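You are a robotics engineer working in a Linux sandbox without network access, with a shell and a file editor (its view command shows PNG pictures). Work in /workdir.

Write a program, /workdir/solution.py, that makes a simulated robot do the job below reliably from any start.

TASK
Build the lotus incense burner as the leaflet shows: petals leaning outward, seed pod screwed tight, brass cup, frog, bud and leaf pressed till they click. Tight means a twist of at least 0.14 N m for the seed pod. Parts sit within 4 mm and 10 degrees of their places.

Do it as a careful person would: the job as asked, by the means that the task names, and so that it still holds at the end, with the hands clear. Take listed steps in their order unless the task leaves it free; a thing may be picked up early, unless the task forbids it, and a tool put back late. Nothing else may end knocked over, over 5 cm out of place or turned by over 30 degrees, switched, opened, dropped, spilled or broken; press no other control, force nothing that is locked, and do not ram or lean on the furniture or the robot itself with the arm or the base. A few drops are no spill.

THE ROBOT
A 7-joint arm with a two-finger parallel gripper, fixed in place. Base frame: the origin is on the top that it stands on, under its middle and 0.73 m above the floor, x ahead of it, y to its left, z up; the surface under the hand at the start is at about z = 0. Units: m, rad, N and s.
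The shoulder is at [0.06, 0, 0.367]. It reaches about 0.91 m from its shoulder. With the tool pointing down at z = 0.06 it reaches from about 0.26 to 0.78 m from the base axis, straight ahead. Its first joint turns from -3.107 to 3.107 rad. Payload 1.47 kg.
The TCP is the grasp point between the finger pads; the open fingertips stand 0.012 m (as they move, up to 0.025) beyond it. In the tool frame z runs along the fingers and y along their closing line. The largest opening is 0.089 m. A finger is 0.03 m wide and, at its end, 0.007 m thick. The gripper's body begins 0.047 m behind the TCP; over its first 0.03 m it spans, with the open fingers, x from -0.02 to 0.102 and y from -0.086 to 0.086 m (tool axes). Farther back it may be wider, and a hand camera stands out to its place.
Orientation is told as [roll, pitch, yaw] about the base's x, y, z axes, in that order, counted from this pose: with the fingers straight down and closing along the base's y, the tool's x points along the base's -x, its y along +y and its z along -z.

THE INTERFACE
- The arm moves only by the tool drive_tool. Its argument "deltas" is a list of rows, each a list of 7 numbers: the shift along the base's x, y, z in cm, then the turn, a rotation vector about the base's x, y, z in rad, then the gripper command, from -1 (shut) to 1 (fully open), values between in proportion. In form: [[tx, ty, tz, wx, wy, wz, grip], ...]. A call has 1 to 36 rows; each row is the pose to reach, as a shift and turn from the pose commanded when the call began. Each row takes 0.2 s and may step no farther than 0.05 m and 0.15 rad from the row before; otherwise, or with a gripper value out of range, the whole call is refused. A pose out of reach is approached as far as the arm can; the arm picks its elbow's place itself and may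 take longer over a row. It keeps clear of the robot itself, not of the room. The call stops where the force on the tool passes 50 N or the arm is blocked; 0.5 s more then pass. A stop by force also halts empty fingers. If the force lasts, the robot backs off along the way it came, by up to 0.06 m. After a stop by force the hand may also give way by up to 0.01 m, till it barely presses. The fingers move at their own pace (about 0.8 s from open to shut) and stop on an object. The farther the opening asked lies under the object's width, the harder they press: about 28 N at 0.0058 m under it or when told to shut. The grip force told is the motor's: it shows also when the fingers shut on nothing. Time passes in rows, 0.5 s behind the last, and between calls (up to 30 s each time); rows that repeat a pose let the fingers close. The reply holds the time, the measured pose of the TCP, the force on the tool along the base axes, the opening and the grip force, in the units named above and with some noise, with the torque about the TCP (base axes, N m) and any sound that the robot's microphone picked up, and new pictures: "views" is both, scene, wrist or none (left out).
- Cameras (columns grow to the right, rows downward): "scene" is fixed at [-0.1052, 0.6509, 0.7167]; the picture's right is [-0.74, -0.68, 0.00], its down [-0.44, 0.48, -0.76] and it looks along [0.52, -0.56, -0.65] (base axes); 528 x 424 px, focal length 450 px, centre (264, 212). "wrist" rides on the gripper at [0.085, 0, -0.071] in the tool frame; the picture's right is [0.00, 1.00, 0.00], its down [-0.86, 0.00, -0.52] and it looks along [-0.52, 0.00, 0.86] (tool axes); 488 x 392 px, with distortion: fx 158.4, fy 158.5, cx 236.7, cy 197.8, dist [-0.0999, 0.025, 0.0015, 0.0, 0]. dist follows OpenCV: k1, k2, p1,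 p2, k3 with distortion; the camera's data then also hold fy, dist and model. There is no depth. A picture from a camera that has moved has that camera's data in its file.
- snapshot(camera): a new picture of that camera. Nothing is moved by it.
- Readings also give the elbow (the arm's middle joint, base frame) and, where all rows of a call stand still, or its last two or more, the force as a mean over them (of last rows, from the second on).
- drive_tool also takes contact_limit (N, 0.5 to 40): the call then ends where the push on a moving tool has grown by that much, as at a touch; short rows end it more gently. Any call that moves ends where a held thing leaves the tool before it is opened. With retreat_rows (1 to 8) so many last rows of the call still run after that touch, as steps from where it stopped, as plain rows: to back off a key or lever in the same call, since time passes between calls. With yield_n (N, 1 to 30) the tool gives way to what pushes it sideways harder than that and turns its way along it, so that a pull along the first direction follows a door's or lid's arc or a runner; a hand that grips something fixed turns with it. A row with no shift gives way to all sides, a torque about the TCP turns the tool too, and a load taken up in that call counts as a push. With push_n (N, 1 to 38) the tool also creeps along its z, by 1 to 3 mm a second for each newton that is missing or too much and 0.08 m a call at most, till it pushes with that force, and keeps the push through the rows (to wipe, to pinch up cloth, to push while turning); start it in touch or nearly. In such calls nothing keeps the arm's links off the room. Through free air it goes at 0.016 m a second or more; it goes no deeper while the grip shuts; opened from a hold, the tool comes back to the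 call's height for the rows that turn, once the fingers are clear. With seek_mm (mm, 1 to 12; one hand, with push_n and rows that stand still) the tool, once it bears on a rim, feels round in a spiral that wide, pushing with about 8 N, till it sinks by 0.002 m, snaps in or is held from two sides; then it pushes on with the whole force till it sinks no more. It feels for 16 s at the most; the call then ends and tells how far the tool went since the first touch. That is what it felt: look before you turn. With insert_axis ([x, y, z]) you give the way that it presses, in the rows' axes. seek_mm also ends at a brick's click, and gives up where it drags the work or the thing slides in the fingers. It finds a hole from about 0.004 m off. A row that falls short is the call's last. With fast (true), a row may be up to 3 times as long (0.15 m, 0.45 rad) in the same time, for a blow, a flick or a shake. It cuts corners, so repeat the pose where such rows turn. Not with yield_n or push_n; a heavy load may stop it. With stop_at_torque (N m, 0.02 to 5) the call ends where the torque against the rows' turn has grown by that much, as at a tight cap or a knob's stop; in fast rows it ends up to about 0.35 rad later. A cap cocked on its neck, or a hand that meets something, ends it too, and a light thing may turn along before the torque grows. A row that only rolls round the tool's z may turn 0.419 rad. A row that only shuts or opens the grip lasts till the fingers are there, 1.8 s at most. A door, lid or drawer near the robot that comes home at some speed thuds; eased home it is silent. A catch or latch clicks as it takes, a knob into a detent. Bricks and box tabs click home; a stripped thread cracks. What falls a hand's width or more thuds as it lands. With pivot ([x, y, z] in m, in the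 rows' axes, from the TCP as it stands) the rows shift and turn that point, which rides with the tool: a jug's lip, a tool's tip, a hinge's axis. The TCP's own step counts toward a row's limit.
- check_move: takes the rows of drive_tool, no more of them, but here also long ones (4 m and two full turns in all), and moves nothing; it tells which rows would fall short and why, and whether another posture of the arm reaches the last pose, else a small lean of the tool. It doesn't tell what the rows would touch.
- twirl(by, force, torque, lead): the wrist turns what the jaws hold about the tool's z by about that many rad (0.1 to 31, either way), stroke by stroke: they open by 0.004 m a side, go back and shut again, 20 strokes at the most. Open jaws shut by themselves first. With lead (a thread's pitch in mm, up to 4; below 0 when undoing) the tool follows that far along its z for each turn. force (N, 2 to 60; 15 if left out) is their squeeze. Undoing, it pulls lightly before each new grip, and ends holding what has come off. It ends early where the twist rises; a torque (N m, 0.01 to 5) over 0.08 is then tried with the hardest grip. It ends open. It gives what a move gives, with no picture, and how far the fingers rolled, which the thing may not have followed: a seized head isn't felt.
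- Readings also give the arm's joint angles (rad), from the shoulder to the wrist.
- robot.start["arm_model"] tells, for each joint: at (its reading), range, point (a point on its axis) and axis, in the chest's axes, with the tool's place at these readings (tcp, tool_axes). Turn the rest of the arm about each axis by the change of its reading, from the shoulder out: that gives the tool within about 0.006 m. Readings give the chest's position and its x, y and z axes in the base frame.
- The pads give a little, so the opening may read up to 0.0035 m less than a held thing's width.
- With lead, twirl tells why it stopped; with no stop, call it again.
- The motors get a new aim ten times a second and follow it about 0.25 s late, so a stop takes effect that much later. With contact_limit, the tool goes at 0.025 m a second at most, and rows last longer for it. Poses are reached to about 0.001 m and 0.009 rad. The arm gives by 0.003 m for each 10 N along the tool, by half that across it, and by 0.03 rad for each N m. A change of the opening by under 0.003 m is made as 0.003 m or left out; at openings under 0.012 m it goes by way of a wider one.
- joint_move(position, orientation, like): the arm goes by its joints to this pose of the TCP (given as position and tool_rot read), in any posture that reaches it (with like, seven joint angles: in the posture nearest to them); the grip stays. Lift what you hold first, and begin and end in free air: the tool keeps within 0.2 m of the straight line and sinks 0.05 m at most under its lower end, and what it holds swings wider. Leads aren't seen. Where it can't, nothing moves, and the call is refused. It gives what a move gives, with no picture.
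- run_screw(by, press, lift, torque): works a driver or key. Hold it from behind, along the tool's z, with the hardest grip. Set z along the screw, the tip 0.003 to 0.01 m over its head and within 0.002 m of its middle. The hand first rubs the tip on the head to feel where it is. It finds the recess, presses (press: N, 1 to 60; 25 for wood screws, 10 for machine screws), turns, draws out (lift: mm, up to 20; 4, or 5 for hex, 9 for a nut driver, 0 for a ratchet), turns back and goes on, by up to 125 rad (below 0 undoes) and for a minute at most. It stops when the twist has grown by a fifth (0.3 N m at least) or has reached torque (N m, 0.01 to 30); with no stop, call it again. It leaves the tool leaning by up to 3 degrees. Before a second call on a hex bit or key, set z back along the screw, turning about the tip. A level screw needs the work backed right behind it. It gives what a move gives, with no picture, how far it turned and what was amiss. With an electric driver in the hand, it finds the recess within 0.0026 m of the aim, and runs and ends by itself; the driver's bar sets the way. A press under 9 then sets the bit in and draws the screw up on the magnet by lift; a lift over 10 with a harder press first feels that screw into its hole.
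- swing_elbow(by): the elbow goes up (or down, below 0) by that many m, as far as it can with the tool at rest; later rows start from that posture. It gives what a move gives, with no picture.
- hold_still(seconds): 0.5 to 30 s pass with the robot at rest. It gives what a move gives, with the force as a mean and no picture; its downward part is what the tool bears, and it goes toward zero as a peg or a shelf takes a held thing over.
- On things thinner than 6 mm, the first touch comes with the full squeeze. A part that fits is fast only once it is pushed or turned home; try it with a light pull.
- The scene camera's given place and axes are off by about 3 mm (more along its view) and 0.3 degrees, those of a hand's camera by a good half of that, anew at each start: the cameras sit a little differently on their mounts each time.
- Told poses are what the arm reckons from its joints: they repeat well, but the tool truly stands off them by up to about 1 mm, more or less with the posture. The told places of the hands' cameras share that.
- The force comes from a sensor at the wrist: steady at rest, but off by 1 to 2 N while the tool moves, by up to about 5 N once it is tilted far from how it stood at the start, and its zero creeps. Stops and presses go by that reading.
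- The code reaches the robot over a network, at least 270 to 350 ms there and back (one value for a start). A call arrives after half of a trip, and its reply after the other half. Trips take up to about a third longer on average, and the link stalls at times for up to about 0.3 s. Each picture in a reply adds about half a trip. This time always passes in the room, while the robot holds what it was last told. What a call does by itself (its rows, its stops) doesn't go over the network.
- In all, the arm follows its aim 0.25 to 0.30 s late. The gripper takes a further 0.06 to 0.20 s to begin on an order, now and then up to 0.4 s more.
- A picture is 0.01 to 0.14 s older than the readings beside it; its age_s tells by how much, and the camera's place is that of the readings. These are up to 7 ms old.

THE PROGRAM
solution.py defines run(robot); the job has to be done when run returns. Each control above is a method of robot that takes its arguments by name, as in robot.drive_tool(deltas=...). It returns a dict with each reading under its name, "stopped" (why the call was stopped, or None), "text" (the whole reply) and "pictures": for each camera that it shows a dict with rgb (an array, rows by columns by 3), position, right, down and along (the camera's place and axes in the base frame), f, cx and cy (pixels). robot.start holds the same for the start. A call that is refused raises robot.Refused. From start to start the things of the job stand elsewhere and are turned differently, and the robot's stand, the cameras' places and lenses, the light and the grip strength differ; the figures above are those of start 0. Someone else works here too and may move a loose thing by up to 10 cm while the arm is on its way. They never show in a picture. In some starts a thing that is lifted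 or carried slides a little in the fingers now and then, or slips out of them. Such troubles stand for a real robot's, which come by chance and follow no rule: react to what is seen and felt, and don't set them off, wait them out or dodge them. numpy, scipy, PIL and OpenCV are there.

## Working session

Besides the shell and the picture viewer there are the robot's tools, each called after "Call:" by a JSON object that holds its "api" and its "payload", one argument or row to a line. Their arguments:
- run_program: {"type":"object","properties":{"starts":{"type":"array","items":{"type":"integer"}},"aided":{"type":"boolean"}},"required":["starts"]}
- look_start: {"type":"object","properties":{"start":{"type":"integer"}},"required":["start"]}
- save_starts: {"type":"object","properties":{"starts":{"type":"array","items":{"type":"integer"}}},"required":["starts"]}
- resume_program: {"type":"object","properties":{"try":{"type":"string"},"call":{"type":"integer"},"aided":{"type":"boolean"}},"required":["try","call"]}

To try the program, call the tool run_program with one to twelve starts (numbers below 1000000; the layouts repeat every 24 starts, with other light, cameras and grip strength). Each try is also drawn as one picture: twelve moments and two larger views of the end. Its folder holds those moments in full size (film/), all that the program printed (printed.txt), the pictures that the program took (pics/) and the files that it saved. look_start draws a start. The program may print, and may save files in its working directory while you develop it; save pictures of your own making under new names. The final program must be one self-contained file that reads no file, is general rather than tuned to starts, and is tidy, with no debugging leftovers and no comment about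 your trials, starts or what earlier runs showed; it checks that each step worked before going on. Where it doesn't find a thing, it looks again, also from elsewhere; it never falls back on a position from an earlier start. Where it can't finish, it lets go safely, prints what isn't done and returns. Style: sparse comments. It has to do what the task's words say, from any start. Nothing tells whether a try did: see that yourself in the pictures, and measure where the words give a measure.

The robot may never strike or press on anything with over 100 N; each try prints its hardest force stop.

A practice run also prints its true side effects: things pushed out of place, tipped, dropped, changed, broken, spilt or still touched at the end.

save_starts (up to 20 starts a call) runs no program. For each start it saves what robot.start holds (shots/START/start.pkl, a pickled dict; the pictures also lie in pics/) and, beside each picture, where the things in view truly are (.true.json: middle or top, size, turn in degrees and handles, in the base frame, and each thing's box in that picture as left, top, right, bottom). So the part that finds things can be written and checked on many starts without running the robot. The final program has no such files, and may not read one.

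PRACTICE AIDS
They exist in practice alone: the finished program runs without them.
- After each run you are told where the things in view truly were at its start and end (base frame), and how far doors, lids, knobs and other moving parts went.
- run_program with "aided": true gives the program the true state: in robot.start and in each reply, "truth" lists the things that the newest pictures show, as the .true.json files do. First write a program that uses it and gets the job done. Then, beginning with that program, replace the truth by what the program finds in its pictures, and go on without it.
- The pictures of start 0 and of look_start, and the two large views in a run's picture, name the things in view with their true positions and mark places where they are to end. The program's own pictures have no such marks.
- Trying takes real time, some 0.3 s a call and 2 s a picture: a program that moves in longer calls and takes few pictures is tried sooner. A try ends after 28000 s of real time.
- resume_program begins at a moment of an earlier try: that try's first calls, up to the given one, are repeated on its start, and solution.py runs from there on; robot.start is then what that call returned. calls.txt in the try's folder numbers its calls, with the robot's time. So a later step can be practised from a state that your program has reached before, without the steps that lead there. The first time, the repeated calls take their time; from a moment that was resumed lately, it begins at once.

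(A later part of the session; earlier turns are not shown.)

View /workdir/view/a.png

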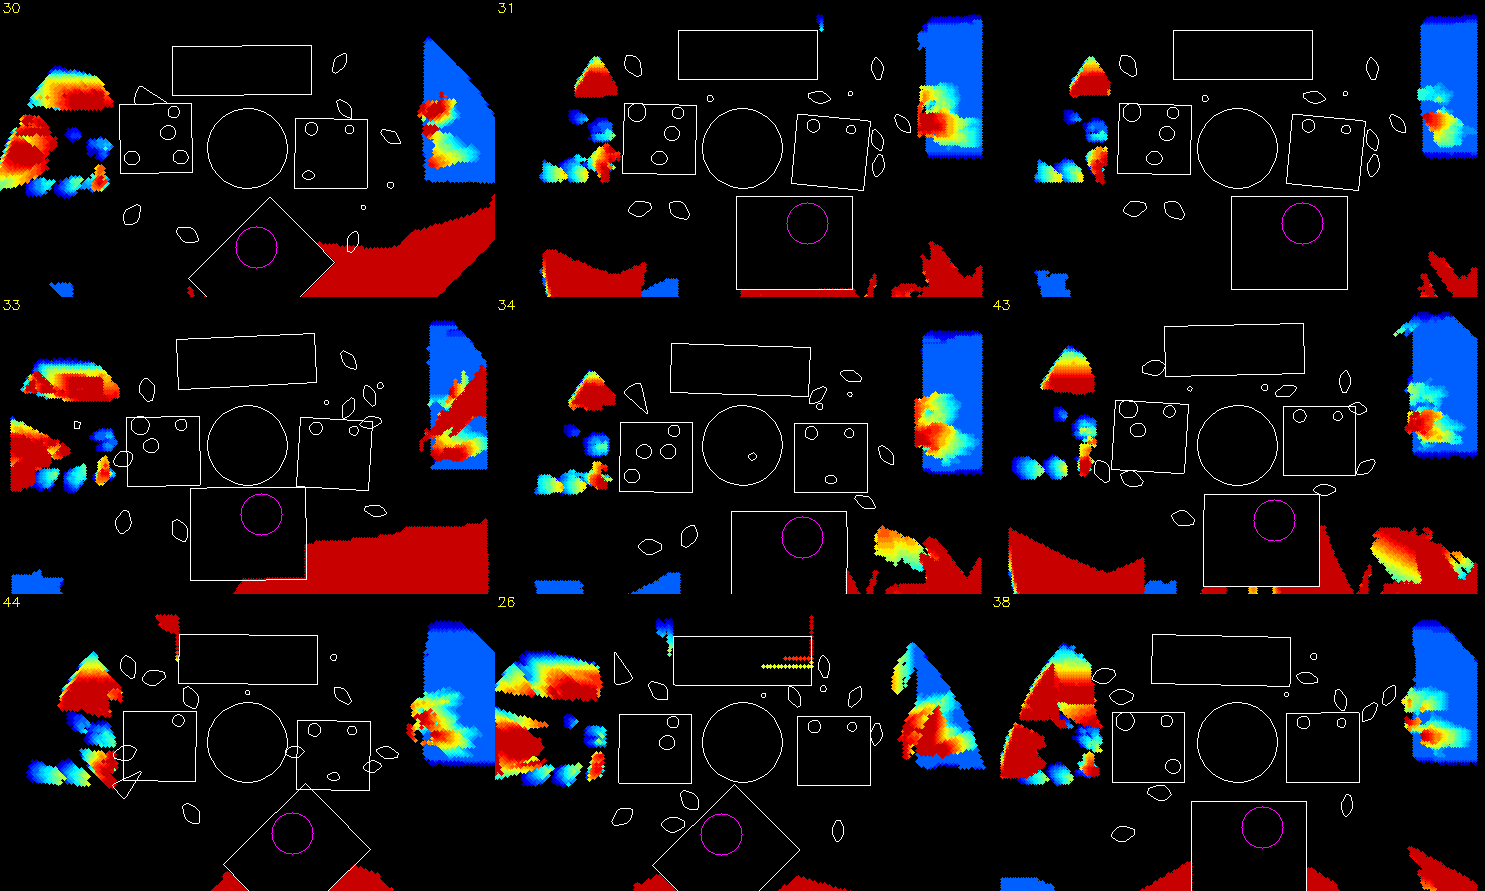

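```bash
cd /workdir && wc -l src/*.py
```

```text
   100 src/10_geom.py
   116 src/20_shapes.py
   107 src/25_parts.py
   295 src/30_view.py
    84 src/40_chain.py
   259 src/50_hand.py
   274 src/60_world.py
    53 src/65_clutter.py
   256 src/70_plan.py
   152 src/75_scout.py
   228 src/80_skills.py
   160 src/90_run.py
  2084 total
```

```bash
cd /workdir && cat src/10_geom.py src/20_shapes.py src/25_parts.py
```

```text
"""Builds the lotus incense burner in the leaflet's order, guided by the wrist camera and by touch."""
from contextlib import suppress
from copy import copy

import cv2
import numpy as np
from numpy.linalg import inv, norm
from scipy import ndimage
from scipy.interpolate import CubicSpline
from scipy.spatial import ConvexHull, cKDTree
from scipy.spatial.transform import Rotation

MM = 0.001
DEG = np.pi / 180
UP = np.array([0.0, 0.0, 1.0])
LEVEL = 1 - UP
TOOL_DOWN = np.diag([-1.0, 1.0, -1.0])


class Setback(Exception):
    """A step did not work out and has to be looked at anew."""


# ---------------------------------------------------------------- geometry

def unit(v):
    return v / (norm(v, axis=-1, keepdims=True) + 1e-12)


def pose(turn=(0, 0, 0), at=(0, 0, 0)):
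    """4x4 poses from rotation vectors and positions; both broadcast."""
    turn, at = np.broadcast_arrays(np.asarray(turn, float), np.asarray(at, float))
    T = np.zeros(turn.shape[:-1] + (4, 4))
    T[..., :3, :3] = Rotation.from_rotvec(turn.reshape(-1, 3).copy()).as_matrix().reshape(turn.shape + (3,))
    T[..., :3, 3] = at
    T[..., 3, 3] = 1
    return T


def frame(axes, at):
    return pose(Rotation.from_matrix(axes).as_rotvec(), at)


def shift(*v):
    return pose(at=np.squeeze(v))


def yawed(angle):
    return pose(np.multiply.outer(angle, (0, 0, 1.0)))


def pitched(angle):
    return pose(np.multiply.outer(angle, (0, 1.0, 0)))


def rotvec(T):
    return Rotation.from_matrix(T[..., :3, :3].reshape(-1, 3, 3)).as_rotvec().reshape(T.shape[:-2] + (3,))


def put(T, points):
    points = np.asarray(points, float)
    if T.ndim == 2:
        return points @ T[:3, :3].T + T[:3, 3]
    return points @ np.swapaxes(T[..., :3, :3], -1, -2) + T[..., None, :3, 3]


def about(point, turn):
    return pose(turn, point) @ shift(-np.asarray(point))


def between(A, B, share):
    T = pose(np.multiply.outer(share, rotvec(B @ inv(A)))) @ A
    T[..., :3, 3] = A[:3, 3] + np.multiply.outer(share, B[:3, 3] - A[:3, 3])
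    return T


def gap(A, B):
    return norm(A[:3, 3] - B[:3, 3]), norm(rotvec(A @ inv(B)))


def tilt_of(T):
    return np.arccos(np.clip(T[..., 2, 2], -1, 1))


def heading(v):
    return np.arctan2(v[..., 1], v[..., 0])


def polar(angle, radius=1.0, z=0.0):
    return np.stack(np.broadcast_arrays(radius * np.cos(angle), radius * np.sin(angle), z), -1)


def lattice(*axes):
    return np.stack(np.meshgrid(*axes, indexing='ij'), -1).reshape(-1, len(axes))


def thinned(points, step):
    return points[np.unique(np.round(points / step).astype(int) @ (1 << 40, 1 << 20, 1), return_index=True)[1]]


# ---------------------------------------------------------------- shapes (sizes given in mm)

def lathe(profile, sides=32, step=2.0, at=(0, 0)):
    """Mesh of rings from (radius, height) pairs that run from the bottom upward."""
    profile = np.array(profile, float)
    rings = np.vstack([profile[:1]] + [np.linspace(a, b, int(np.ceil(norm(b - a) / step)) + 1)[1:]
                                       for a, b in zip(profile, profile[1:])])
    radius = np.maximum(rings[:, :1], 0.01) * (1 + (np.pi / sides) ** 2 / 3)
    return (polar(np.arange(sides) * 2 * np.pi / sides, radius, rings[:, 1:]) + (*at, 0)) * MM


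def slab(thick, wide, low, high, counts=(3, 7, 7), bevel=0.4):
    x, y = thick / 2, wide / 2
    half = np.vstack([np.linspace((x, bevel - y), (x, y - bevel), counts[1] + 1),
                      np.linspace((x - bevel, y), (bevel - x, y), counts[0] + 1)])
    ring = np.vstack([half, -half])
    inset = ring * (1 - bevel / x, 1 - bevel / y)
    rings = [ring * 0.01, inset] + [ring] * (counts[2] + 1) + [inset, ring * 0.01]
    heights = np.r_[low, low, np.linspace(low + bevel, high - bevel, counts[2] + 1), high, high]
    return np.array([np.c_[r, np.full(len(r), z)] for r, z in zip(rings, heights)]) * MM


def egg(centre, radii, pitch=0.0):
    angles = np.linspace(0, np.pi, 11)
    ball = lathe(np.c_[np.sin(angles), -np.cos(angles)], 16)
    return put(shift(np.multiply(centre, MM)) @ pitched(pitch * DEG), ball * radii)


def blade(lean, length, bow, half_width, hollow, thick):
    """A petal's blade, from tables along its length; it leans toward +x."""
    s = np.r_[0, np.linspace(0, 1, 29), 1]
    stations = (0, 0.07, 0.2, 0.4, 0.6, 0.8, 0.93, 1)
    bow, half_width, hollow, thick = (CubicSpline(stations, row)(s)[:, None]
                                      for row in (bow, half_width, hollow, thick))
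    around, ends = (np.arange(28) + 0.5) * np.pi / 14, np.r_[0.02, np.ones(29), 0.02][:, None]
    across, side = np.sin(around) * ends, np.sign(np.cos(around)) * np.abs(np.cos(around)) ** 0.6 * ends
    along = length[0] + (length[1] - length[0]) * s[:, None] + 0 * across
    mesh = np.stack([bow - hollow * across ** 2 + thick / 2 * side, half_width * across, along], -1)
    return put(pitched(lean * DEG), mesh * MM)


def spots(faces, count):
    """An even choice of faces (middle, normal, area, paint), each standing for the area around it."""
    keys = np.hstack([faces[:, :3] / np.sqrt(faces[:, 6].sum()), 0.12 * faces[:, 3:6]])
    far, owner, chosen = np.full(len(faces), np.inf), np.zeros(len(faces), int), []
    for k in range(count):
        chosen.append(far.argmax())
        new = norm(keys - keys[chosen[-1]], axis=1)
        owner[new < far], far = k, np.minimum(far, new)
    area = np.bincount(owner, faces[:, 6], count)
    mean = np.stack([np.bincount(owner, faces[:, 6] * column, count) for column in faces[:, :6].T], 1)
    return np.c_[mean / (area[:, None] + 1e-12), area / 2, faces[chosen, 7]]


class Shape:
    """Ring meshes, each with its paint; marks are painted or sharp edges on upward faces, with outward normals."""

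    def __init__(self, *pieces, marks=None, lowest=-1.0, tint=None):
        self.lowest, self.paints = lowest, [paint for _, paint in pieces]
        self.meshes = [mesh for mesh, _ in pieces]
        edges, faces = [], []
        for mesh, paint in pieces:
            beside = np.roll(mesh, -1, 1)
            area = np.cross(beside[:-1] - mesh[1:], beside[1:] - mesh[:-1])
            normal = unit(area * 1e6)
            for a, b, left, right in ((mesh[1:-1], beside[1:-1], normal[:-1], normal[1:]),
                                      (mesh[:-1], mesh[1:], np.roll(normal, 1, 1), normal)):
                edges.append(np.stack([(a + b) / 2, b - a, left, right], -2).reshape(-1, 4, 3))
            middle = (mesh[:-1] + mesh[1:] + beside[:-1] + beside[1:]) / 4
            faces.append(np.dstack([middle, normal, norm(area, axis=-1), np.full(area.shape[:2], paint)]))
        self.middle, self.span, self.left, self.right = np.vstack(edges).transpose(1, 0, 2)
        self.spots = np.vstack([spots(f.reshape(-1, 8), 70 if i == 0 else 30) for i, f in enumerate(faces)])
        self.spots[70:, 6] *= 2
        if tint:
            paint, low, high = tint
            self.spots[:70, 7][(self.spots[:70, 2] > low * MM) & (self.spots[:70, 2] < high * MM)] = paint
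            self.paints.append(paint)
        self.points = thinned(np.vstack([mesh.reshape(-1, 3) for mesh in self.meshes]), 1.5 * MM)
        self.centre = (self.points.min(0) + self.points.max(0)) / 2
        self.hull = self.points[ConvexHull(self.points).vertices]
        self.size = norm(self.points - self.centre, axis=1).max()
        self.marks = np.zeros((0, 2, 3)) if marks is None else np.array(marks)

    def draw(self, view, T, mask, corner=0, zoom=1):
        for mesh in self.meshes:
            rings = np.round((view.pixels(put(T, mesh)) - corner) * zoom * 16).astype('i4')
            for i in range(len(rings) - 1):
                cv2.fillConvexPoly(mask, cv2.convexHull(rings[i:i + 2].reshape(-1, 2)), 1, shift=4)
        return mask

    def outline(self, view, T):
        """Points on the visible edges, their outward directions in the picture and their weights."""
        eye = put(inv(T), view.T[:3, 3])
        rays = unit(self.middle - eye)
        left, right = (self.left * rays).sum(1), (self.right * rays).sum(1)
        i = np.flatnonzero((left * right < 0) & (self.middle[:, 2] > self.lowest))
        outward = unit(np.abs(right[i, None]) * self.left[i] + np.abs(left[i, None]) * self.right[i])
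        along = unit(np.cross(rays[i], outward))
        length = np.abs((self.span[i] * along).sum(1))
        marks = self.marks[unit(eye - self.marks[:, 0])[:, 2] > 0.45]
        points, outward = np.vstack([self.middle[i], marks[:, 0]]), np.vstack([outward, marks[:, 1]])
        along, length = np.vstack([along, np.cross(UP, marks[:, 1])]), np.r_[length, np.full(len(marks), 3 * MM)]
        at, ahead, out = (view.pixels(put(T, points + 1e-4 * d)) for d in (0, along, outward))
        weight = length * norm(ahead - at, axis=1) * 1e4
        normal = unit((ahead - at)[:, ::-1] * (1, -1))
        normal *= np.sign((normal * (out - at)).sum(1))[:, None]
        keep = (weight > 0.1) & view.inside(at, 5)
        if keep.any():
            corner = at[keep].min(0) - 4
            size = ((at[keep].max(0) + 4 - corner) * 3).astype(int)
            mask = self.draw(view, T, np.zeros(size[::-1], 'u1'), corner, 3)
            beyond = np.clip(np.round((at + normal - corner) * 3).astype(int), 0, size - 1)
            keep[:len(i)] &= mask[beyond[:len(i), 1], beyond[:len(i), 0]] == 0
        return points[keep], normal[keep], np.minimum(weight[keep], 2.5) / 2


# ---------------------------------------------------------------- the parts

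TOP, WOOD, GLAZE, KHAKI, WHITE, PINK, PALE, BRASS, LIME, MOSS, GREEN, BROWN, TEAK = range(13)
# Hue and its tolerance in degrees, range of saturation, range of brightness; all against the table top.
PAINTS = {TOP: (0, 90, 0, 0.05, -0.5, 0.25), WOOD: (-63, 5, 0.17, 0.33, -0.5, 0.5),
          GLAZE: (-157, 9, 0.2, 0.6, -0.7, 0.5), KHAKI: (-80, 3, 0.17, 0.45, -0.7, 0.6),
          WHITE: (90, 90, 0, 0.12, 0.36, 2), PINK: (23, 14, 0.2, 0.9, -0.8, 2), PALE: (40, 55, 0.08, 0.7, -0.5, 2),
          BRASS: (-72, 8, 0.42, 2, -1.7, 1), LIME: (-95, 4, 0.35, 2, -0.9, 0.8),
          MOSS: (-113, 6, 0.22, 0.5, -0.9, 0.5), GREEN: (-122, 6, 0.45, 1.2, -0.9, 0.6),
          BROWN: (-23, 10, 0.11, 0.36, -2, -0.4), TEAK: (-48, 14, 0.08, 0.45, -1.2, 0.3)}
RACK_TOP = 20 * MM
TAB = 13 * MM
PINK_SEATS = yawed((180 + 72 * np.arange(5)) * DEG) @ shift(25.5 * MM, 0, 41 * MM)
WHITE_SEATS = yawed(72 * np.arange(5) * DEG) @ shift(46 * MM, 0, 27 * MM)
GREEN_SOCKET, PINK_SOCKET, PEG = (76.05, 55.25), (76.05, -55.25), (-88, 0)


def ring_marks(at, radius, z, count):
    outward = polar(np.arange(count) * 2 * np.pi / count)
    return list(np.stack([(outward * radius + (*at, z)) * MM, outward], 1))


def slot_marks(seats, width):
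    edge = [((s * 3, u * width, 0), (s, 0, 0)) for s in (1, -1) for u in np.linspace(-0.33, 0.33, 5)]
    edge += [((u, s * width / 2, 0), (0, s, 0)) for s in (1, -1) for u in (-0.8, 0.8)]
    return [(put(T, np.multiply(at, MM)), T[:3, :3] @ out) for T in seats for at, out in edge]


def socket(at):
    return lathe([(11.5, 13), (9.8, 24.5), (9.3, 25), (0, 25)], 24, at=at)


HUB = Shape((lathe([(57.1, 14), (57.1, 25.5), (56.6, 26.5), (55.6, 27), (35, 27), (35, 39.5), (34.5, 40.5),
                    (33.5, 41), (3.8, 41), (3.8, 55), (0, 55)], 96), KHAKI),
            (socket(GREEN_SOCKET), GREEN), (socket(PINK_SOCKET), PINK),
            marks=slot_marks(PINK_SEATS, 12) + slot_marks(WHITE_SEATS, 16)
            + ring_marks(GREEN_SOCKET, 3.8, 25, 8) + ring_marks(PINK_SOCKET, 3.8, 25, 8), lowest=16.5 * MM)
DISH = Shape((lathe([(116, 0), (120, 14), (114, 15), (100, 11), (58, 10)], 120, 4), GLAZE),
             *zip(HUB.meshes, (KHAKI, GREEN, PINK)), (lathe([(2.9, 10), (2.9, 20), (0, 20)], 8, at=PEG), BRASS))
PINK_SLOTS = pose(at=np.array([(-75, -68, 20), (-75, 0, 20), (-75, 68, 20), (-5, -34, 20), (-5, 34, 20)]) * MM)
WHITE_SLOTS = pose(at=np.array([(-75, -74, 20), (-75, 0, 20), (-75, 74, 20), (0, -37, 20), (0, 37, 20)]) * MM)
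PINK_HOLE, WHITE_HOLE = (75, -50), (80, 70)
PINK_RACK, WHITE_RACK = (Shape((slab(210, 220, 0, 20, (70, 70, 4)), WOOD), lowest=15 * MM,
                               marks=slot_marks(slots, width) + ring_marks(hole, 3.8, 20, 8))
                         for slots, width, hole in ((PINK_SLOTS, 12, PINK_HOLE), (WHITE_SLOTS, 16, WHITE_HOLE)))
PLATE = Shape((slab(280, 350, 0, 100) + (0, 0.04, 0), TOP))
LEAFLET = Shape((put(pitched(28.5 * DEG), slab(3, 420, 0, 301, (1, 50, 40))), WHITE))


class Kind:
    """A sort of part. Its z points up in the finished burner.

    holds are (x, z, width across y) of the places to grip it: the first to fit it, the second only to turn it over.
    lies are the tilts at which it rests; stem is how deep it stands in a rack.
    """

    def __init__(self, name, shape, holds, lies, stem=0.0, spins=True, round=True):
        self.name, self.shape, self.spins, self.round = name, shape, spins, round and spins
        self.holds = [(np.array([x, 0, z]) * MM, width * MM) for x, z, width in holds]
        self.hold, self.stem, self.lies = self.holds[0][0], stem * MM, np.multiply(lies, DEG)
        self.heart = shape.meshes[0].reshape(-1, 3).mean(0)

    def resting(self, tilt, height=0.0):
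        """Its pose at that tilt on a flat top, with the heart over the origin."""
        T = pitched(tilt) @ shift(-self.heart)
        return shift(0, 0, height - put(T, self.shape.hull)[:, 2].min()) @ T

    def rests(self, height):
        """Its poses at rest at that height, the commonest first; a stem or tab may stand in a hole."""
        standing = [self.resting(0, height - self.stem)] if self.stem and height else []
        return standing + [self.resting(tilt, height) for tilt in self.lies]


PINK_PETAL = Kind('pink petal', Shape(
    (blade(22.5, (-1.6, 53.1), (-0.3, 0.9, 2.5, 3.7, 3.4, 1.5, -0.4, -1.7), (5.7, 9.7, 14.6, 17.4, 15, 9.3, 4.4, 1.2),
           (0.4, 1.4, 3.5, 4.9, 3.4, 1.1, 0.2, 0), (4.9, 4.8, 4.7, 4.5, 4.2, 3.9, 3.6, 1.7)), PINK),
    (slab(5.7, 11.75, -13, 0.4), KHAKI), tint=(PALE, -5, 22)),
    [(6.8, 19, 34), (0, -8.5, 11.7)], (69, -113), 12.4, spins=False)
WHITE_PETAL = Kind('white petal', Shape(
    (blade(39, (-2.1, 58.4), (0.1, 1.5, 3.8, 6.1, 6.5, 4.7, 2.3, 0.5), (7.2, 12.3, 18.2, 22.8, 21.8, 14.2, 6.7, 1.5),
           (0.5, 1.9, 4.8, 7.9, 6.2, 1.7, 0.2, 0), (4.9, 4.9, 4.8, 4.7, 4.5, 4.3, 4.2, 2.1)), WHITE),
    (slab(5.8, 15.7, -13, 0.5), KHAKI), tint=(PALE, 40, 50)),
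    [(15.5, 21.3, 45.5), (0, -8.5, 15.7)], (51.5, -128), 12.4, spins=False)
POD = Kind('seed pod', Shape(
    (lathe([(0, 0), (10.4, 0), (11.6, 13), (18.6, 27.3), (18.6, 41.1), (18.1, 41.8), (9.2, 41.8), (9.2, 28), (0, 28)],
           40), LIME), marks=ring_marks((0, 0), 9.2, 41.8, 16)), [(0, 35, 37), (0, 7, 22.5)], (0, 73, 180))
CUP = Kind('brass cup', Shape(
    (lathe([(0, 0), (7.6, 0), (8, 0.6), (8.4, 16.5), (9.1, 17.5), (9.1, 18.6), (8.8, 19), (7, 19), (7, 11.5),
            (0, 11.5)], step=1.5), BRASS),
    marks=ring_marks((0, 0), 7, 19, 14)), [(0, 15, 18), (0, 4, 17.5)], (0, 90, 180))
CONE = Kind('incense cone', Shape(
    (lathe([(0, 0), (6.2, 0), (5.9, 18.6), (3.3, 26.9), (1, 33.5), (0, 34)], 24, 1.5), BROWN)), [(0, 16, 12)], (0, 90))
FROG = Kind('frog', Shape(
    (lathe([(0, 0), (15.8, 0), (16.9, 1.8), (16.9, 10.8), (15.4, 12.4), (0, 12.7)], 40), MOSS),
    (egg((-1.7, 0, 24.1), (13, 7, 5.2), -18), MOSS), (egg((6.1, 0, 29.7), (7.8, 3.4, 3), -9), MOSS),
    *[(egg((x, side * y, z), radii, pitch), MOSS) for side in (1, -1) for x, y, z, radii, pitch in
      ((7.4, 3.7, 32.3, 0.9, 0), (-6.9, 9.9, 20.8, (6.7, 0.8, 0.8), -55), (6.1, 7.3, 19.7, (1.7, 1.9, 7), -13))]),
    [(0, 7.5, 33.8)], (0, 100, -100), round=False)
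BUD = Kind('bud', Shape(
    (lathe([(0, 87.5), (7.7, 88.2), (11.9, 92.8), (13.1, 99.5), (12, 105.9), (8.8, 114.1), (1.4, 123), (0, 123.2)]),
     PINK), (lathe([(0, 0), (2.3, 0), (3, 87.5)], 16, 2.5), BRASS)), [(0, 99, 26), (0, 55, 5.6)], (84,), 17)
LEAF = Kind('leaf', Shape(
    (lathe([(0, 74.6), (3.7, 74.6), (22.4, 79.6), (26.9, 83), (27.2, 88), (26.5, 91), (0, 90)], 48), GREEN),
    (lathe([(0, 0), (2.7, 0), (3.1, 9), (3.7, 74.6)], 16, 2.5), BRASS)),
    [(0, 86, 54), (0, 45, 6.8)], (74, 180), 17)
```

```bash
cd /workdir && cat src/30_view.py src/40_chain.py
```

```text
# ---------------------------------------------------------------- seeing

class Lens:
    """What all pictures share: the camera's true seat, the colour of the light and the leaflet's board."""

    def __init__(self):
        self.correction = np.eye(4)
        self.light = np.ones(3)
        self.board = None


class View:
    def __init__(self, picture, lens, opening):
        self.lens, self.opening = lens, opening
        self.rgb = picture['rgb']
        self.told = frame(np.stack([picture[k] for k in ('right', 'down', 'along')], 1), picture['position'])
        self.focal = np.array([picture['f'], picture.get('fy', picture['f'])])
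        self.centre = np.array([picture['cx'], picture['cy']])
        self.dist = np.array(picture.get('dist', np.zeros(5)), float)
        self.nudge = np.eye(4)
        self.cache = {}

    @property
    def T(self):
        return self.told @ self.lens.correction @ self.nudge

    def kept(self, name, make):
        if name not in self.cache:
            self.cache[name] = make()
        return self.cache[name]

    def project(self, local):
        k1, k2, p1, p2, _ = self.dist.tolist()
        depth = np.maximum(local[..., 2], 1e-3)
        x, y = np.clip(local[..., 0] / depth, -3, 3), np.clip(local[..., 1] / depth, -3, 3)
        r2 = x * x + y * y
        gain = 1 + r2 * (k1 + k2 * r2) + 2 * (p1 * y + p2 * x)
        return np.stack([x * gain + p2 * r2, y * gain + p1 * r2], -1) * self.focal + self.centre

    def pixels(self, points):
        return self.project(put(inv(self.T), points))

    def rays(self, pixels):
        matrix = np.array([[self.focal[0], 0, self.centre[0]], [0, self.focal[1], self.centre[1]], [0, 0, 1]])
        flat = cv2.undistortPoints(np.array(pixels, float).reshape(-1, 1, 2), matrix, self.dist)[:, 0]
        return unit(np.c_[flat, np.ones(len(flat))]) @ self.T[:3, :3].T

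    def inside(self, pixels, margin=0):
        return ((pixels >= margin) & (pixels <= np.array(self.rgb.shape[1::-1]) - 1 - margin)).all(-1)

    def read(self, image, pixels):
        """The image's values at the nearest pixels, or at its border."""
        index = np.round(pixels).astype('i4')
        return image[np.clip(index[..., 1], 0, image.shape[0] - 1), np.clip(index[..., 0], 0, image.shape[1] - 1)]

    def hand_mask(self):
        """Where the picture shows the hand, or ends."""
        def make():
            mask = np.zeros(self.rgb.shape[:2], 'u1')
            to_camera = inv(CAMERA @ self.lens.correction)
            blocks = hand_blocks(self.opening, self.opening)[:5]
            for (x0, x1, y0, y1, z), back in zip(blocks, np.r_[blocks[1:4, 4] - 2 * MM, -0.075, -0.09]):
                for side in (1, -1):
                    corners = lattice((x0, x1), np.linspace(y0, y1, 4) * side, np.linspace(back, z, 4))
                    corners = self.project(put(to_camera, corners))
                    cv2.fillConvexPoly(mask, cv2.convexHull(np.round(corners).astype('i4')), 1)
            mask[:3], mask[:, 0], mask[:, -1], mask[int(0.79 * len(mask)):] = 1, 1, 1, 1
            return cv2.dilate(mask, np.ones((3, 3), 'u1')) > 0
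        return self.kept('hand', make)

    def shows(self, points, pixels):
        """Whether the points are hidden neither by the hand nor by the leaflet."""
        free = ~self.read(self.hand_mask(), pixels)
        if self.lens.board is not None:
            eye, local = put(inv(self.lens.board), self.T[:3, 3]), put(inv(self.lens.board), points)
            hit = eye + (local - eye) * (eye[0] / (eye[0] - local[..., :1] + 1e-9))
            free = free & ~((local[..., 0] * eye[0] < 0) & (np.abs(hit[..., 1]) < 0.215) & (hit[..., 2] < 0.305))
        return free

    def tones(self):
        """Per pixel two log colour ratios and the log brightness, all against the table top's."""
        def make():
            logs = np.log(cv2.GaussianBlur(self.rgb.astype('f4'), (0, 0), 0.6) / self.lens.light.astype('f4') + 0.08)
            red, blue, level = logs[..., 0] - logs[..., 1], logs[..., 2] - logs[..., 1], logs.mean(-1)
            plain = (np.hypot(red, blue) < 0.08) & (np.abs(level) < 0.7) & ~self.hand_mask()
            small = (slice(None, None, 4),) * 2
            weight, around = plain[small].astype('f4'), 0.08
            for _ in range(3):
                total = cv2.GaussianBlur(weight, (0, 0), 7) + 0.02
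                around = (cv2.GaussianBlur(weight * level[small], (0, 0), 7) + 0.02 * np.mean(around)) / total
                weight = plain[small] / (1 + ((level[small] - around) / 0.12) ** 4)
            return np.dstack([red, blue, level - cv2.resize(around, level.shape[::-1])])
        return self.kept('tones', make)

    def paint(self, paint, blur=0.0):
        """How much each pixel looks like that paint, from 0 to 1."""
        def make():
            if blur:
                return cv2.GaussianBlur(self.paint(paint), (0, 0), blur)
            red, blue, level = np.moveaxis(self.tones(), -1, 0)
            hue, slack, low, high, dim, bright = PAINTS[paint]
            strength = np.hypot(red, blue)
            off = np.abs((np.arctan2(blue, red) - hue * DEG + np.pi) % (2 * np.pi) - np.pi)
            misfit = np.square(np.maximum(off - slack * DEG, 0) * strength / (0.015 + 0.06 * strength)) * (slack < 90)
            misfit += np.square((strength - np.clip(strength, low, high)) / (0.02 + 0.18 * low))
            misfit += np.square((level - np.clip(level, dim, bright)) / 0.09)
            return np.exp(-0.5 * misfit).astype('f4')
        return self.kept((paint, blur), make)

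    def edges(self, at, normal, reach):
        """Offset along each normal of the nearest clear edge, and how clear it is."""
        steps = np.arange(-reach - 2, reach + 2.01, 0.5)
        line, side = at[:, None] + steps[:, None] * normal[:, None], normal[:, None, ::-1] * (0.7, -0.7)
        image = self.kept('image', lambda: self.rgb.astype('f4') * np.float32(110 / self.lens.light))
        profile = sum(cv2.remap(image, (line + s * side).astype('f4'), None, cv2.INTER_CUBIC,
                                borderMode=cv2.BORDER_REPLICATE) for s in (-1, 0, 1)) / 3
        slope, steps = profile[:, 2:] - profile[:, :-2], steps[2:-2]
        grey = slope.mean(-1, keepdims=True)
        strength = np.sqrt(grey[..., 0] ** 2 + 3 * ((slope - grey) ** 2).sum(-1))
        left, peak, right = strength[:, :-2], strength[:, 1:-1], strength[:, 2:]
        merit = (peak >= right) & (peak > left) & (np.abs(steps) <= reach)
        merit = merit * np.sqrt(peak) * np.minimum(peak / 8, 1) * np.exp(-0.6 * (steps / reach) ** 2)
        best = merit.argmax(1)
        left, peak, right = (a[np.arange(len(at)), best] for a in (left, peak, right))
        offset = steps[best] + 0.25 * (left - right) / np.minimum(left - 2 * peak + right, -1e-6)
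        found = merit.max(1) > 0
        return offset * found, np.clip((peak - 2) / 12, 0, 1) * found


def twist(x):
    return pose(x[3:], x[:3])


def spread(T, slide, lift, tip, spin):
    """Covariance of a pose, in its own axes, from deviations along and about the level and upright axes."""
    axes = np.kron(np.eye(2), T[:3, :3])
    return axes.T @ np.diag(np.square([slide, slide, lift, tip, tip, spin])) @ axes


def fit(shape, T, prior, views, reaches, covers=(), ground=None, slack=0.25 * MM, calibrate=False):
    """Fits a shape's edges to the views, past the covers (shape, pose) and above the ground.

    Returns the pose, its covariance and the share of the outline that lies on edges.
    """
    if not views:
        return T, prior, 0.0
    size = 12 + 6 * len(views)
    lens, start, seat = views[0].lens, T, views[0].lens.correction
    stiffness = np.diag(1 / np.square(np.r_[np.ones(6), np.repeat((2 * MM, 0.004) if calibrate else (1e-7, 1e-7), 3),
                                            np.tile(np.repeat((slack, 2.5 * slack), 3), len(views))]))
    stiffness[:6, :6] = inv(prior)
    x, support = np.zeros(size), 0.0
    masks = [cover_masks(view, covers, put(T, shape.centre), shape.size) for view in views]
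    for reach in reaches:
        rows, misses, weights, lengths = [], [], [], []
        for k, (view, mask) in enumerate(zip(views, masks)):
            points, normal, length = shape.outline(view, T)
            world = put(T, points)
            at, depth = view.pixels(world), norm(world - view.T[:3, 3], axis=1)
            seen = view.shows(world, at) & (view.read(mask, at) > depth)
            if ground:
                seen &= ~sunk(world, ground)
            if seen.sum() < 4:
                continue
            points, normal, length, world, at = (a[seen] for a in (points, normal, length, world, at))
            miss, clear = view.edges(at, normal, reach)
            pull = np.stack([((view.pixels(world + d) - at) * normal).sum(1) for d in np.eye(3) * 1e-5], 1) * 1e5
            row = np.zeros((len(at), size))
            own, held = pull @ T[:3, :3], pull @ view.T[:3, :3]
            row[:, :6] = np.hstack([own, np.cross(points, own)])
            row[:, 6:12] = -np.hstack([held, np.cross(put(inv(view.T), world), held)])
            row[:, 12 + 6 * k:18 + 6 * k] = row[:, 6:12]
            rows.append(row), misses.append(miss), weights.append(length * clear), lengths.append(length)
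        if not rows:
            support, hessian = 0.0, stiffness
            break
        J, miss, weight, step = np.vstack(rows), np.concatenate(misses), np.concatenate(weights), np.zeros(size)
        for scale in np.maximum(reach * np.array([0.8, 0.4, 0.25, 0.25]), 0.35):
            trust = weight / (1 + ((miss - J @ step) / scale) ** 2) ** 1.5 / 0.45 ** 2
            hessian = J.T @ (trust[:, None] * J) + stiffness
            step = np.linalg.solve(hessian, J.T @ (trust * miss) - stiffness @ x)
        x += step
        support = (weight * np.exp(-((miss - J @ step) / 0.7) ** 2)).sum() / np.concatenate(lengths).sum()
        T, lens.correction = start @ twist(x[:6]), seat @ twist(x[6:12]) if calibrate else seat
        for view, nudge in zip(views, x[12:].reshape(-1, 6)):
            view.nudge = twist(nudge)
    for view in views:
        view.nudge = np.eye(4)
    return T, inv(hessian)[:6, :6], support


def sunk(points, ground):
    height = ground(points)
    return (height > 0) & (points[..., 2] < height + 1 * MM)


def cover_masks(view, covers, centre, size):
    """Per pixel the distance from which on something is hidden by the covers."""
    depth, eye = np.full(view.rgb.shape[:2], 9.0, 'f4'), view.T[:3, 3]
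    for shape, T in covers:
        middle = put(T, shape.centre)
        if norm(np.cross(middle - eye, unit(centre - eye))) < shape.size + size:
            mask = cv2.dilate(shape.draw(view, T, np.zeros(depth.shape, 'u1')), np.ones((5, 5), 'u1')) > 0
            depth[mask] = np.minimum(depth[mask], norm(middle - eye) - 0.3 * shape.size)
    return depth


def likeness(shape, poses, views, blur, ground=None):
    """For each pose the seen area that has the shape's paints less that which has not, and the seen area."""
    points, normals, area, paints = shape.spots[:, :3], shape.spots[:, 3:6], shape.spots[:, 6], shape.spots[:, 7]
    area = area / area.sum()
    if ground:
        area = area * ~sunk(put(poses, points), ground)
    score, total = np.zeros(len(poses)), np.full(len(poses), 1e-6)
    for view in views:
        T = (inv(view.T) @ poses).astype('f4')
        local = put(T, points)
        facing = -(normals @ np.swapaxes(T[:, :3, :3], 1, 2) * unit(local)).sum(-1)
        at = view.project(local)
        weight = area * np.maximum(facing, 0) * ~view.read(view.hand_mask(), at) / len(views)
        for paint in set(shape.paints):
            i = paints == paint
            score += (weight[:, i] * (1.5 * view.read(view.paint(paint, blur), at[:, i]) - 0.5)).sum(1)
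        total += weight.sum(1)
    return score, total


def drawn(view, things):
    mask = np.zeros(view.rgb.shape[:2], 'u1')
    for shape, T in things:
        if put(inv(view.T) @ T, shape.centre)[2] > 0.04:
            shape.draw(view, T, mask)
    return mask


def halo(shape, T, view, covers):
    """How much of the shape's main paint lies just outside its outline."""
    points, normal, length = shape.outline(view, T)
    at = view.pixels(put(T, points)) + 2.5 * normal
    length = length * (view.read(cover_masks(view, covers, put(T, shape.centre), shape.size), at) > 8)
    outside = view.read(drawn(view, [(shape, T)]), at) == 0
    return (length * outside * view.read(view.paint(shape.paints[0]), at)).sum() / (length.sum() + 1e-9)


def climb(merit, poses, pivot, steps, random, keep=24):
    """Improves the best of the poses by random steps (shift, turn) about their pivot; the best come first."""
    values = merit(poses, 0)
    for stage, (slide, turn) in enumerate(steps):
        order = np.argsort(-values)[:max(keep, 3 * keep >> stage)]
        poses, count = poses[order], len(order)
        moves = pose(random.normal(size=(count, 14, 3)) * turn, random.normal(size=(count, 14, 3)) * slide)
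        moves[:, 0] = np.eye(4)
        centres = pose(at=put(poses, [pivot]))
        tries = centres @ moves @ inv(centres) @ poses[:, None]
        values = merit(tries.reshape(-1, 4, 4), stage / len(steps)).reshape(count, -1)
        poses, values = tries[np.arange(count), values.argmax(1)], values.max(1)
    return poses[np.argsort(-values)]


def nearest_views(views, point, count):
    """The nearest views that show the point, from different sides."""
    views = [v for v in views if v.shows(point, v.pixels(point)) and v.inside(v.pixels(point), 12)]
    chosen = []
    for view in sorted(views, key=lambda v: norm(v.T[:3, 3] - point)):
        if all(unit(view.T[:3, 3] - point) @ unit(v.T[:3, 3] - point) < 0.985 for v in chosen):
            chosen.append(view)
    return chosen[:count]


def votes(views, paint, points, size, known=()):
    """How well the views agree on a patch of that paint and about that size at the points, known things aside."""
    score, total = np.zeros(len(points)), np.zeros(len(points))
    for view in views:
        at, far = view.pixels(points), norm(points - view.T[:3, 3], axis=1)
        taken = drawn(view, [(shape, T) for shape, T in known if paint in shape.paints])
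        image = view.paint(paint) * (1 - cv2.dilate(taken, np.ones((3, 3), 'u1')))
        blur = max(0.25 * size * view.focal[0] / (view.T[2, 3] + 0.05), 0.6)
        patch = cv2.GaussianBlur(image, (0, 0), blur) - cv2.GaussianBlur(image, (0, 0), 4 * blur)
        weight = view.shows(points, at) * np.minimum(0.4 / far, 1.2) ** 3
        score += weight * view.read(patch, at)
        total += weight
    return score / (total + 0.6)


def table_colour(views):
    """The colour of the top, as the commonest dull colour in the views."""
    colours = np.vstack([view.rgb[4:220:3, ::3].reshape(-1, 3) for view in views]) + 1.0
    ratios = np.log(colours[:, ::2] / colours[:, 1:2])
    mode = np.median(ratios, 0)
    for _ in range(8):
        near = norm(ratios - mode, axis=1) < 0.06
        mode = np.median(ratios[near], 0)
    return np.median(colours[near, 1]) * np.exp([mode[0], 0, mode[1]])


# ---------------------------------------------------------------- the arm

class Chain:
    """Kinematics of the arm, for many postures at once."""

    def __init__(self, start):
        model, chest = start['arm_model'], np.array(start['chest position'])
        self.rest = np.array(model['at'])
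        self.low, self.high = np.array(model['range']).T
        self.points = np.array(model['point']) + chest
        self.axes = unit(np.array(model['axis'], float))
        self.tool = frame(np.array(model['tool_axes']).T, np.array(model['tcp']) + chest)
        self.foot = self.points[0] * (1, 1, 0)
        self.cross = np.cross(np.eye(3), self.axes[:, None])

    def forward(self, q):
        """Tool poses, joint points and joint axes."""
        R, t = np.tile(np.eye(3), (len(q), 1, 1)), np.zeros((len(q), 3))
        points, axes = [], []
        for point, axis, K, angle in zip(self.points, self.axes, self.cross, (q - self.rest).T):
            points.append(R @ point + t)
            axes.append(R @ axis)
            R = R @ (np.eye(3) + np.sin(angle)[:, None, None] * K + (1 - np.cos(angle))[:, None, None] * (K @ K))
            t = points[-1] - R @ point
        T = np.tile(np.eye(4), (len(q), 1, 1))
        T[:, :3, :3], T[:, :3, 3] = R, t
        return T @ self.tool, np.stack(points, 1), np.stack(axes, 1)

    def solve(self, T, q, rounds=30):
        """Postures near q that reach T, and whether they do."""
        q, todo = np.array(q, float), np.arange(len(T))
        low, high = self.low + 0.12, self.high - 0.12
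        for _ in range(rounds):
            now, points, axes = self.forward(q[todo])
            error = np.hstack([T[todo, :3, 3] - now[:, :3, 3], 0.25 * rotvec(T[todo] @ inv(now))])
            busy = np.abs(error).max(1) > 0.5 * MM
            todo, error, now, points, axes = todo[busy], error[busy], now[busy], points[busy], axes[busy]
            if not len(todo):
                break
            J = np.concatenate([np.cross(axes, now[:, None, :3, 3] - points), 0.25 * axes], -1)
            for _ in range(2):
                normal = np.swapaxes(J, 1, 2) @ J + 2e-4 * np.eye(6)
                step = (J @ np.linalg.solve(normal, error[..., None]))[..., 0]
                J[((q[todo] <= low) & (step < 0)) | ((q[todo] >= high) & (step > 0))] = 0
            step *= np.minimum(1, 0.5 / (np.abs(step).max(1, keepdims=True) + 1e-9))
            q[todo] = np.clip(q[todo] + step, low, high)
        done = np.ones(len(T), bool)
        done[todo] = False
        return q, done

    def seeds(self, T, swing, flip):
        """Rough postures for T with the elbow swung aside and the wrist flipped or not."""
        wrist = T[:, :3, 3] - 0.247 * T[:, :3, 2] - self.points[0]
        wrist -= unit(wrist * (1, 1, 0)) * (-0.06 if flip else 0.06)
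        span = np.clip(norm(wrist, axis=1), 0.15, 0.63)
        bend = np.arccos(np.clip((span ** 2 - 0.298 ** 2 - 0.351 ** 2) / (2 * 0.298 * 0.351), -1, 1))
        lift = np.arctan2(0.351 * np.sin(bend), 0.298 + 0.351 * np.cos(bend))
        q = np.zeros((len(T), 7))
        q[:, 0] = heading(wrist) - 0.8 * swing
        q[:, 1] = np.arctan2(norm(wrist[:, :2], axis=1), wrist[:, 2]) - lift - 0.18
        q[:, 2] = swing
        q[:, 3] = bend + 0.4
        _, _, axes = self.forward(q)
        along, hinge, z = axes[:, 4], axes[:, 5], T[:, :3, 2]
        wanted = unit(np.cross(along, z)) * (-1 if flip else 1)
        q[:, 4] = np.arctan2((np.cross(hinge, wanted) * along).sum(1), (hinge * wanted).sum(1))
        q[:, 5] = np.arccos(np.clip((along * z).sum(1), -1, 1)) * (-1 if flip else 1)
        q[:, 6] = rotvec(inv(self.forward(q)[0]) @ T)[:, 2]
        return np.clip(q, self.low + 0.12, self.high - 0.12)

    def balls(self, q):
        """Centres of the balls, of radii BALLS, that cover the links."""
        T, points, axes = self.forward(q)
        shoulder, elbow, wrist = points[:, 1], points[:, 3], points[:, 4]
        centres = [shoulder + s * (elbow - shoulder) for s in (0.5, 0.75, 1)]
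        centres += [wrist - s * axes[:, 4] for s in (0.3, 0.22, 0.15, 0.08)]
        centres += [wrist + s * axes[:, 5] for s in (-0.03, 0.03)]
        centres += [T[:, :3, 3] - s * T[:, :3, 2] for s in (0.27, 0.22, 0.17, 0.12)]
        return np.stack(centres, 1)


BALLS = np.array([65, 70, 80, 60, 52, 52, 52, 52, 52, 48, 48, 48, 48]) * MM
```

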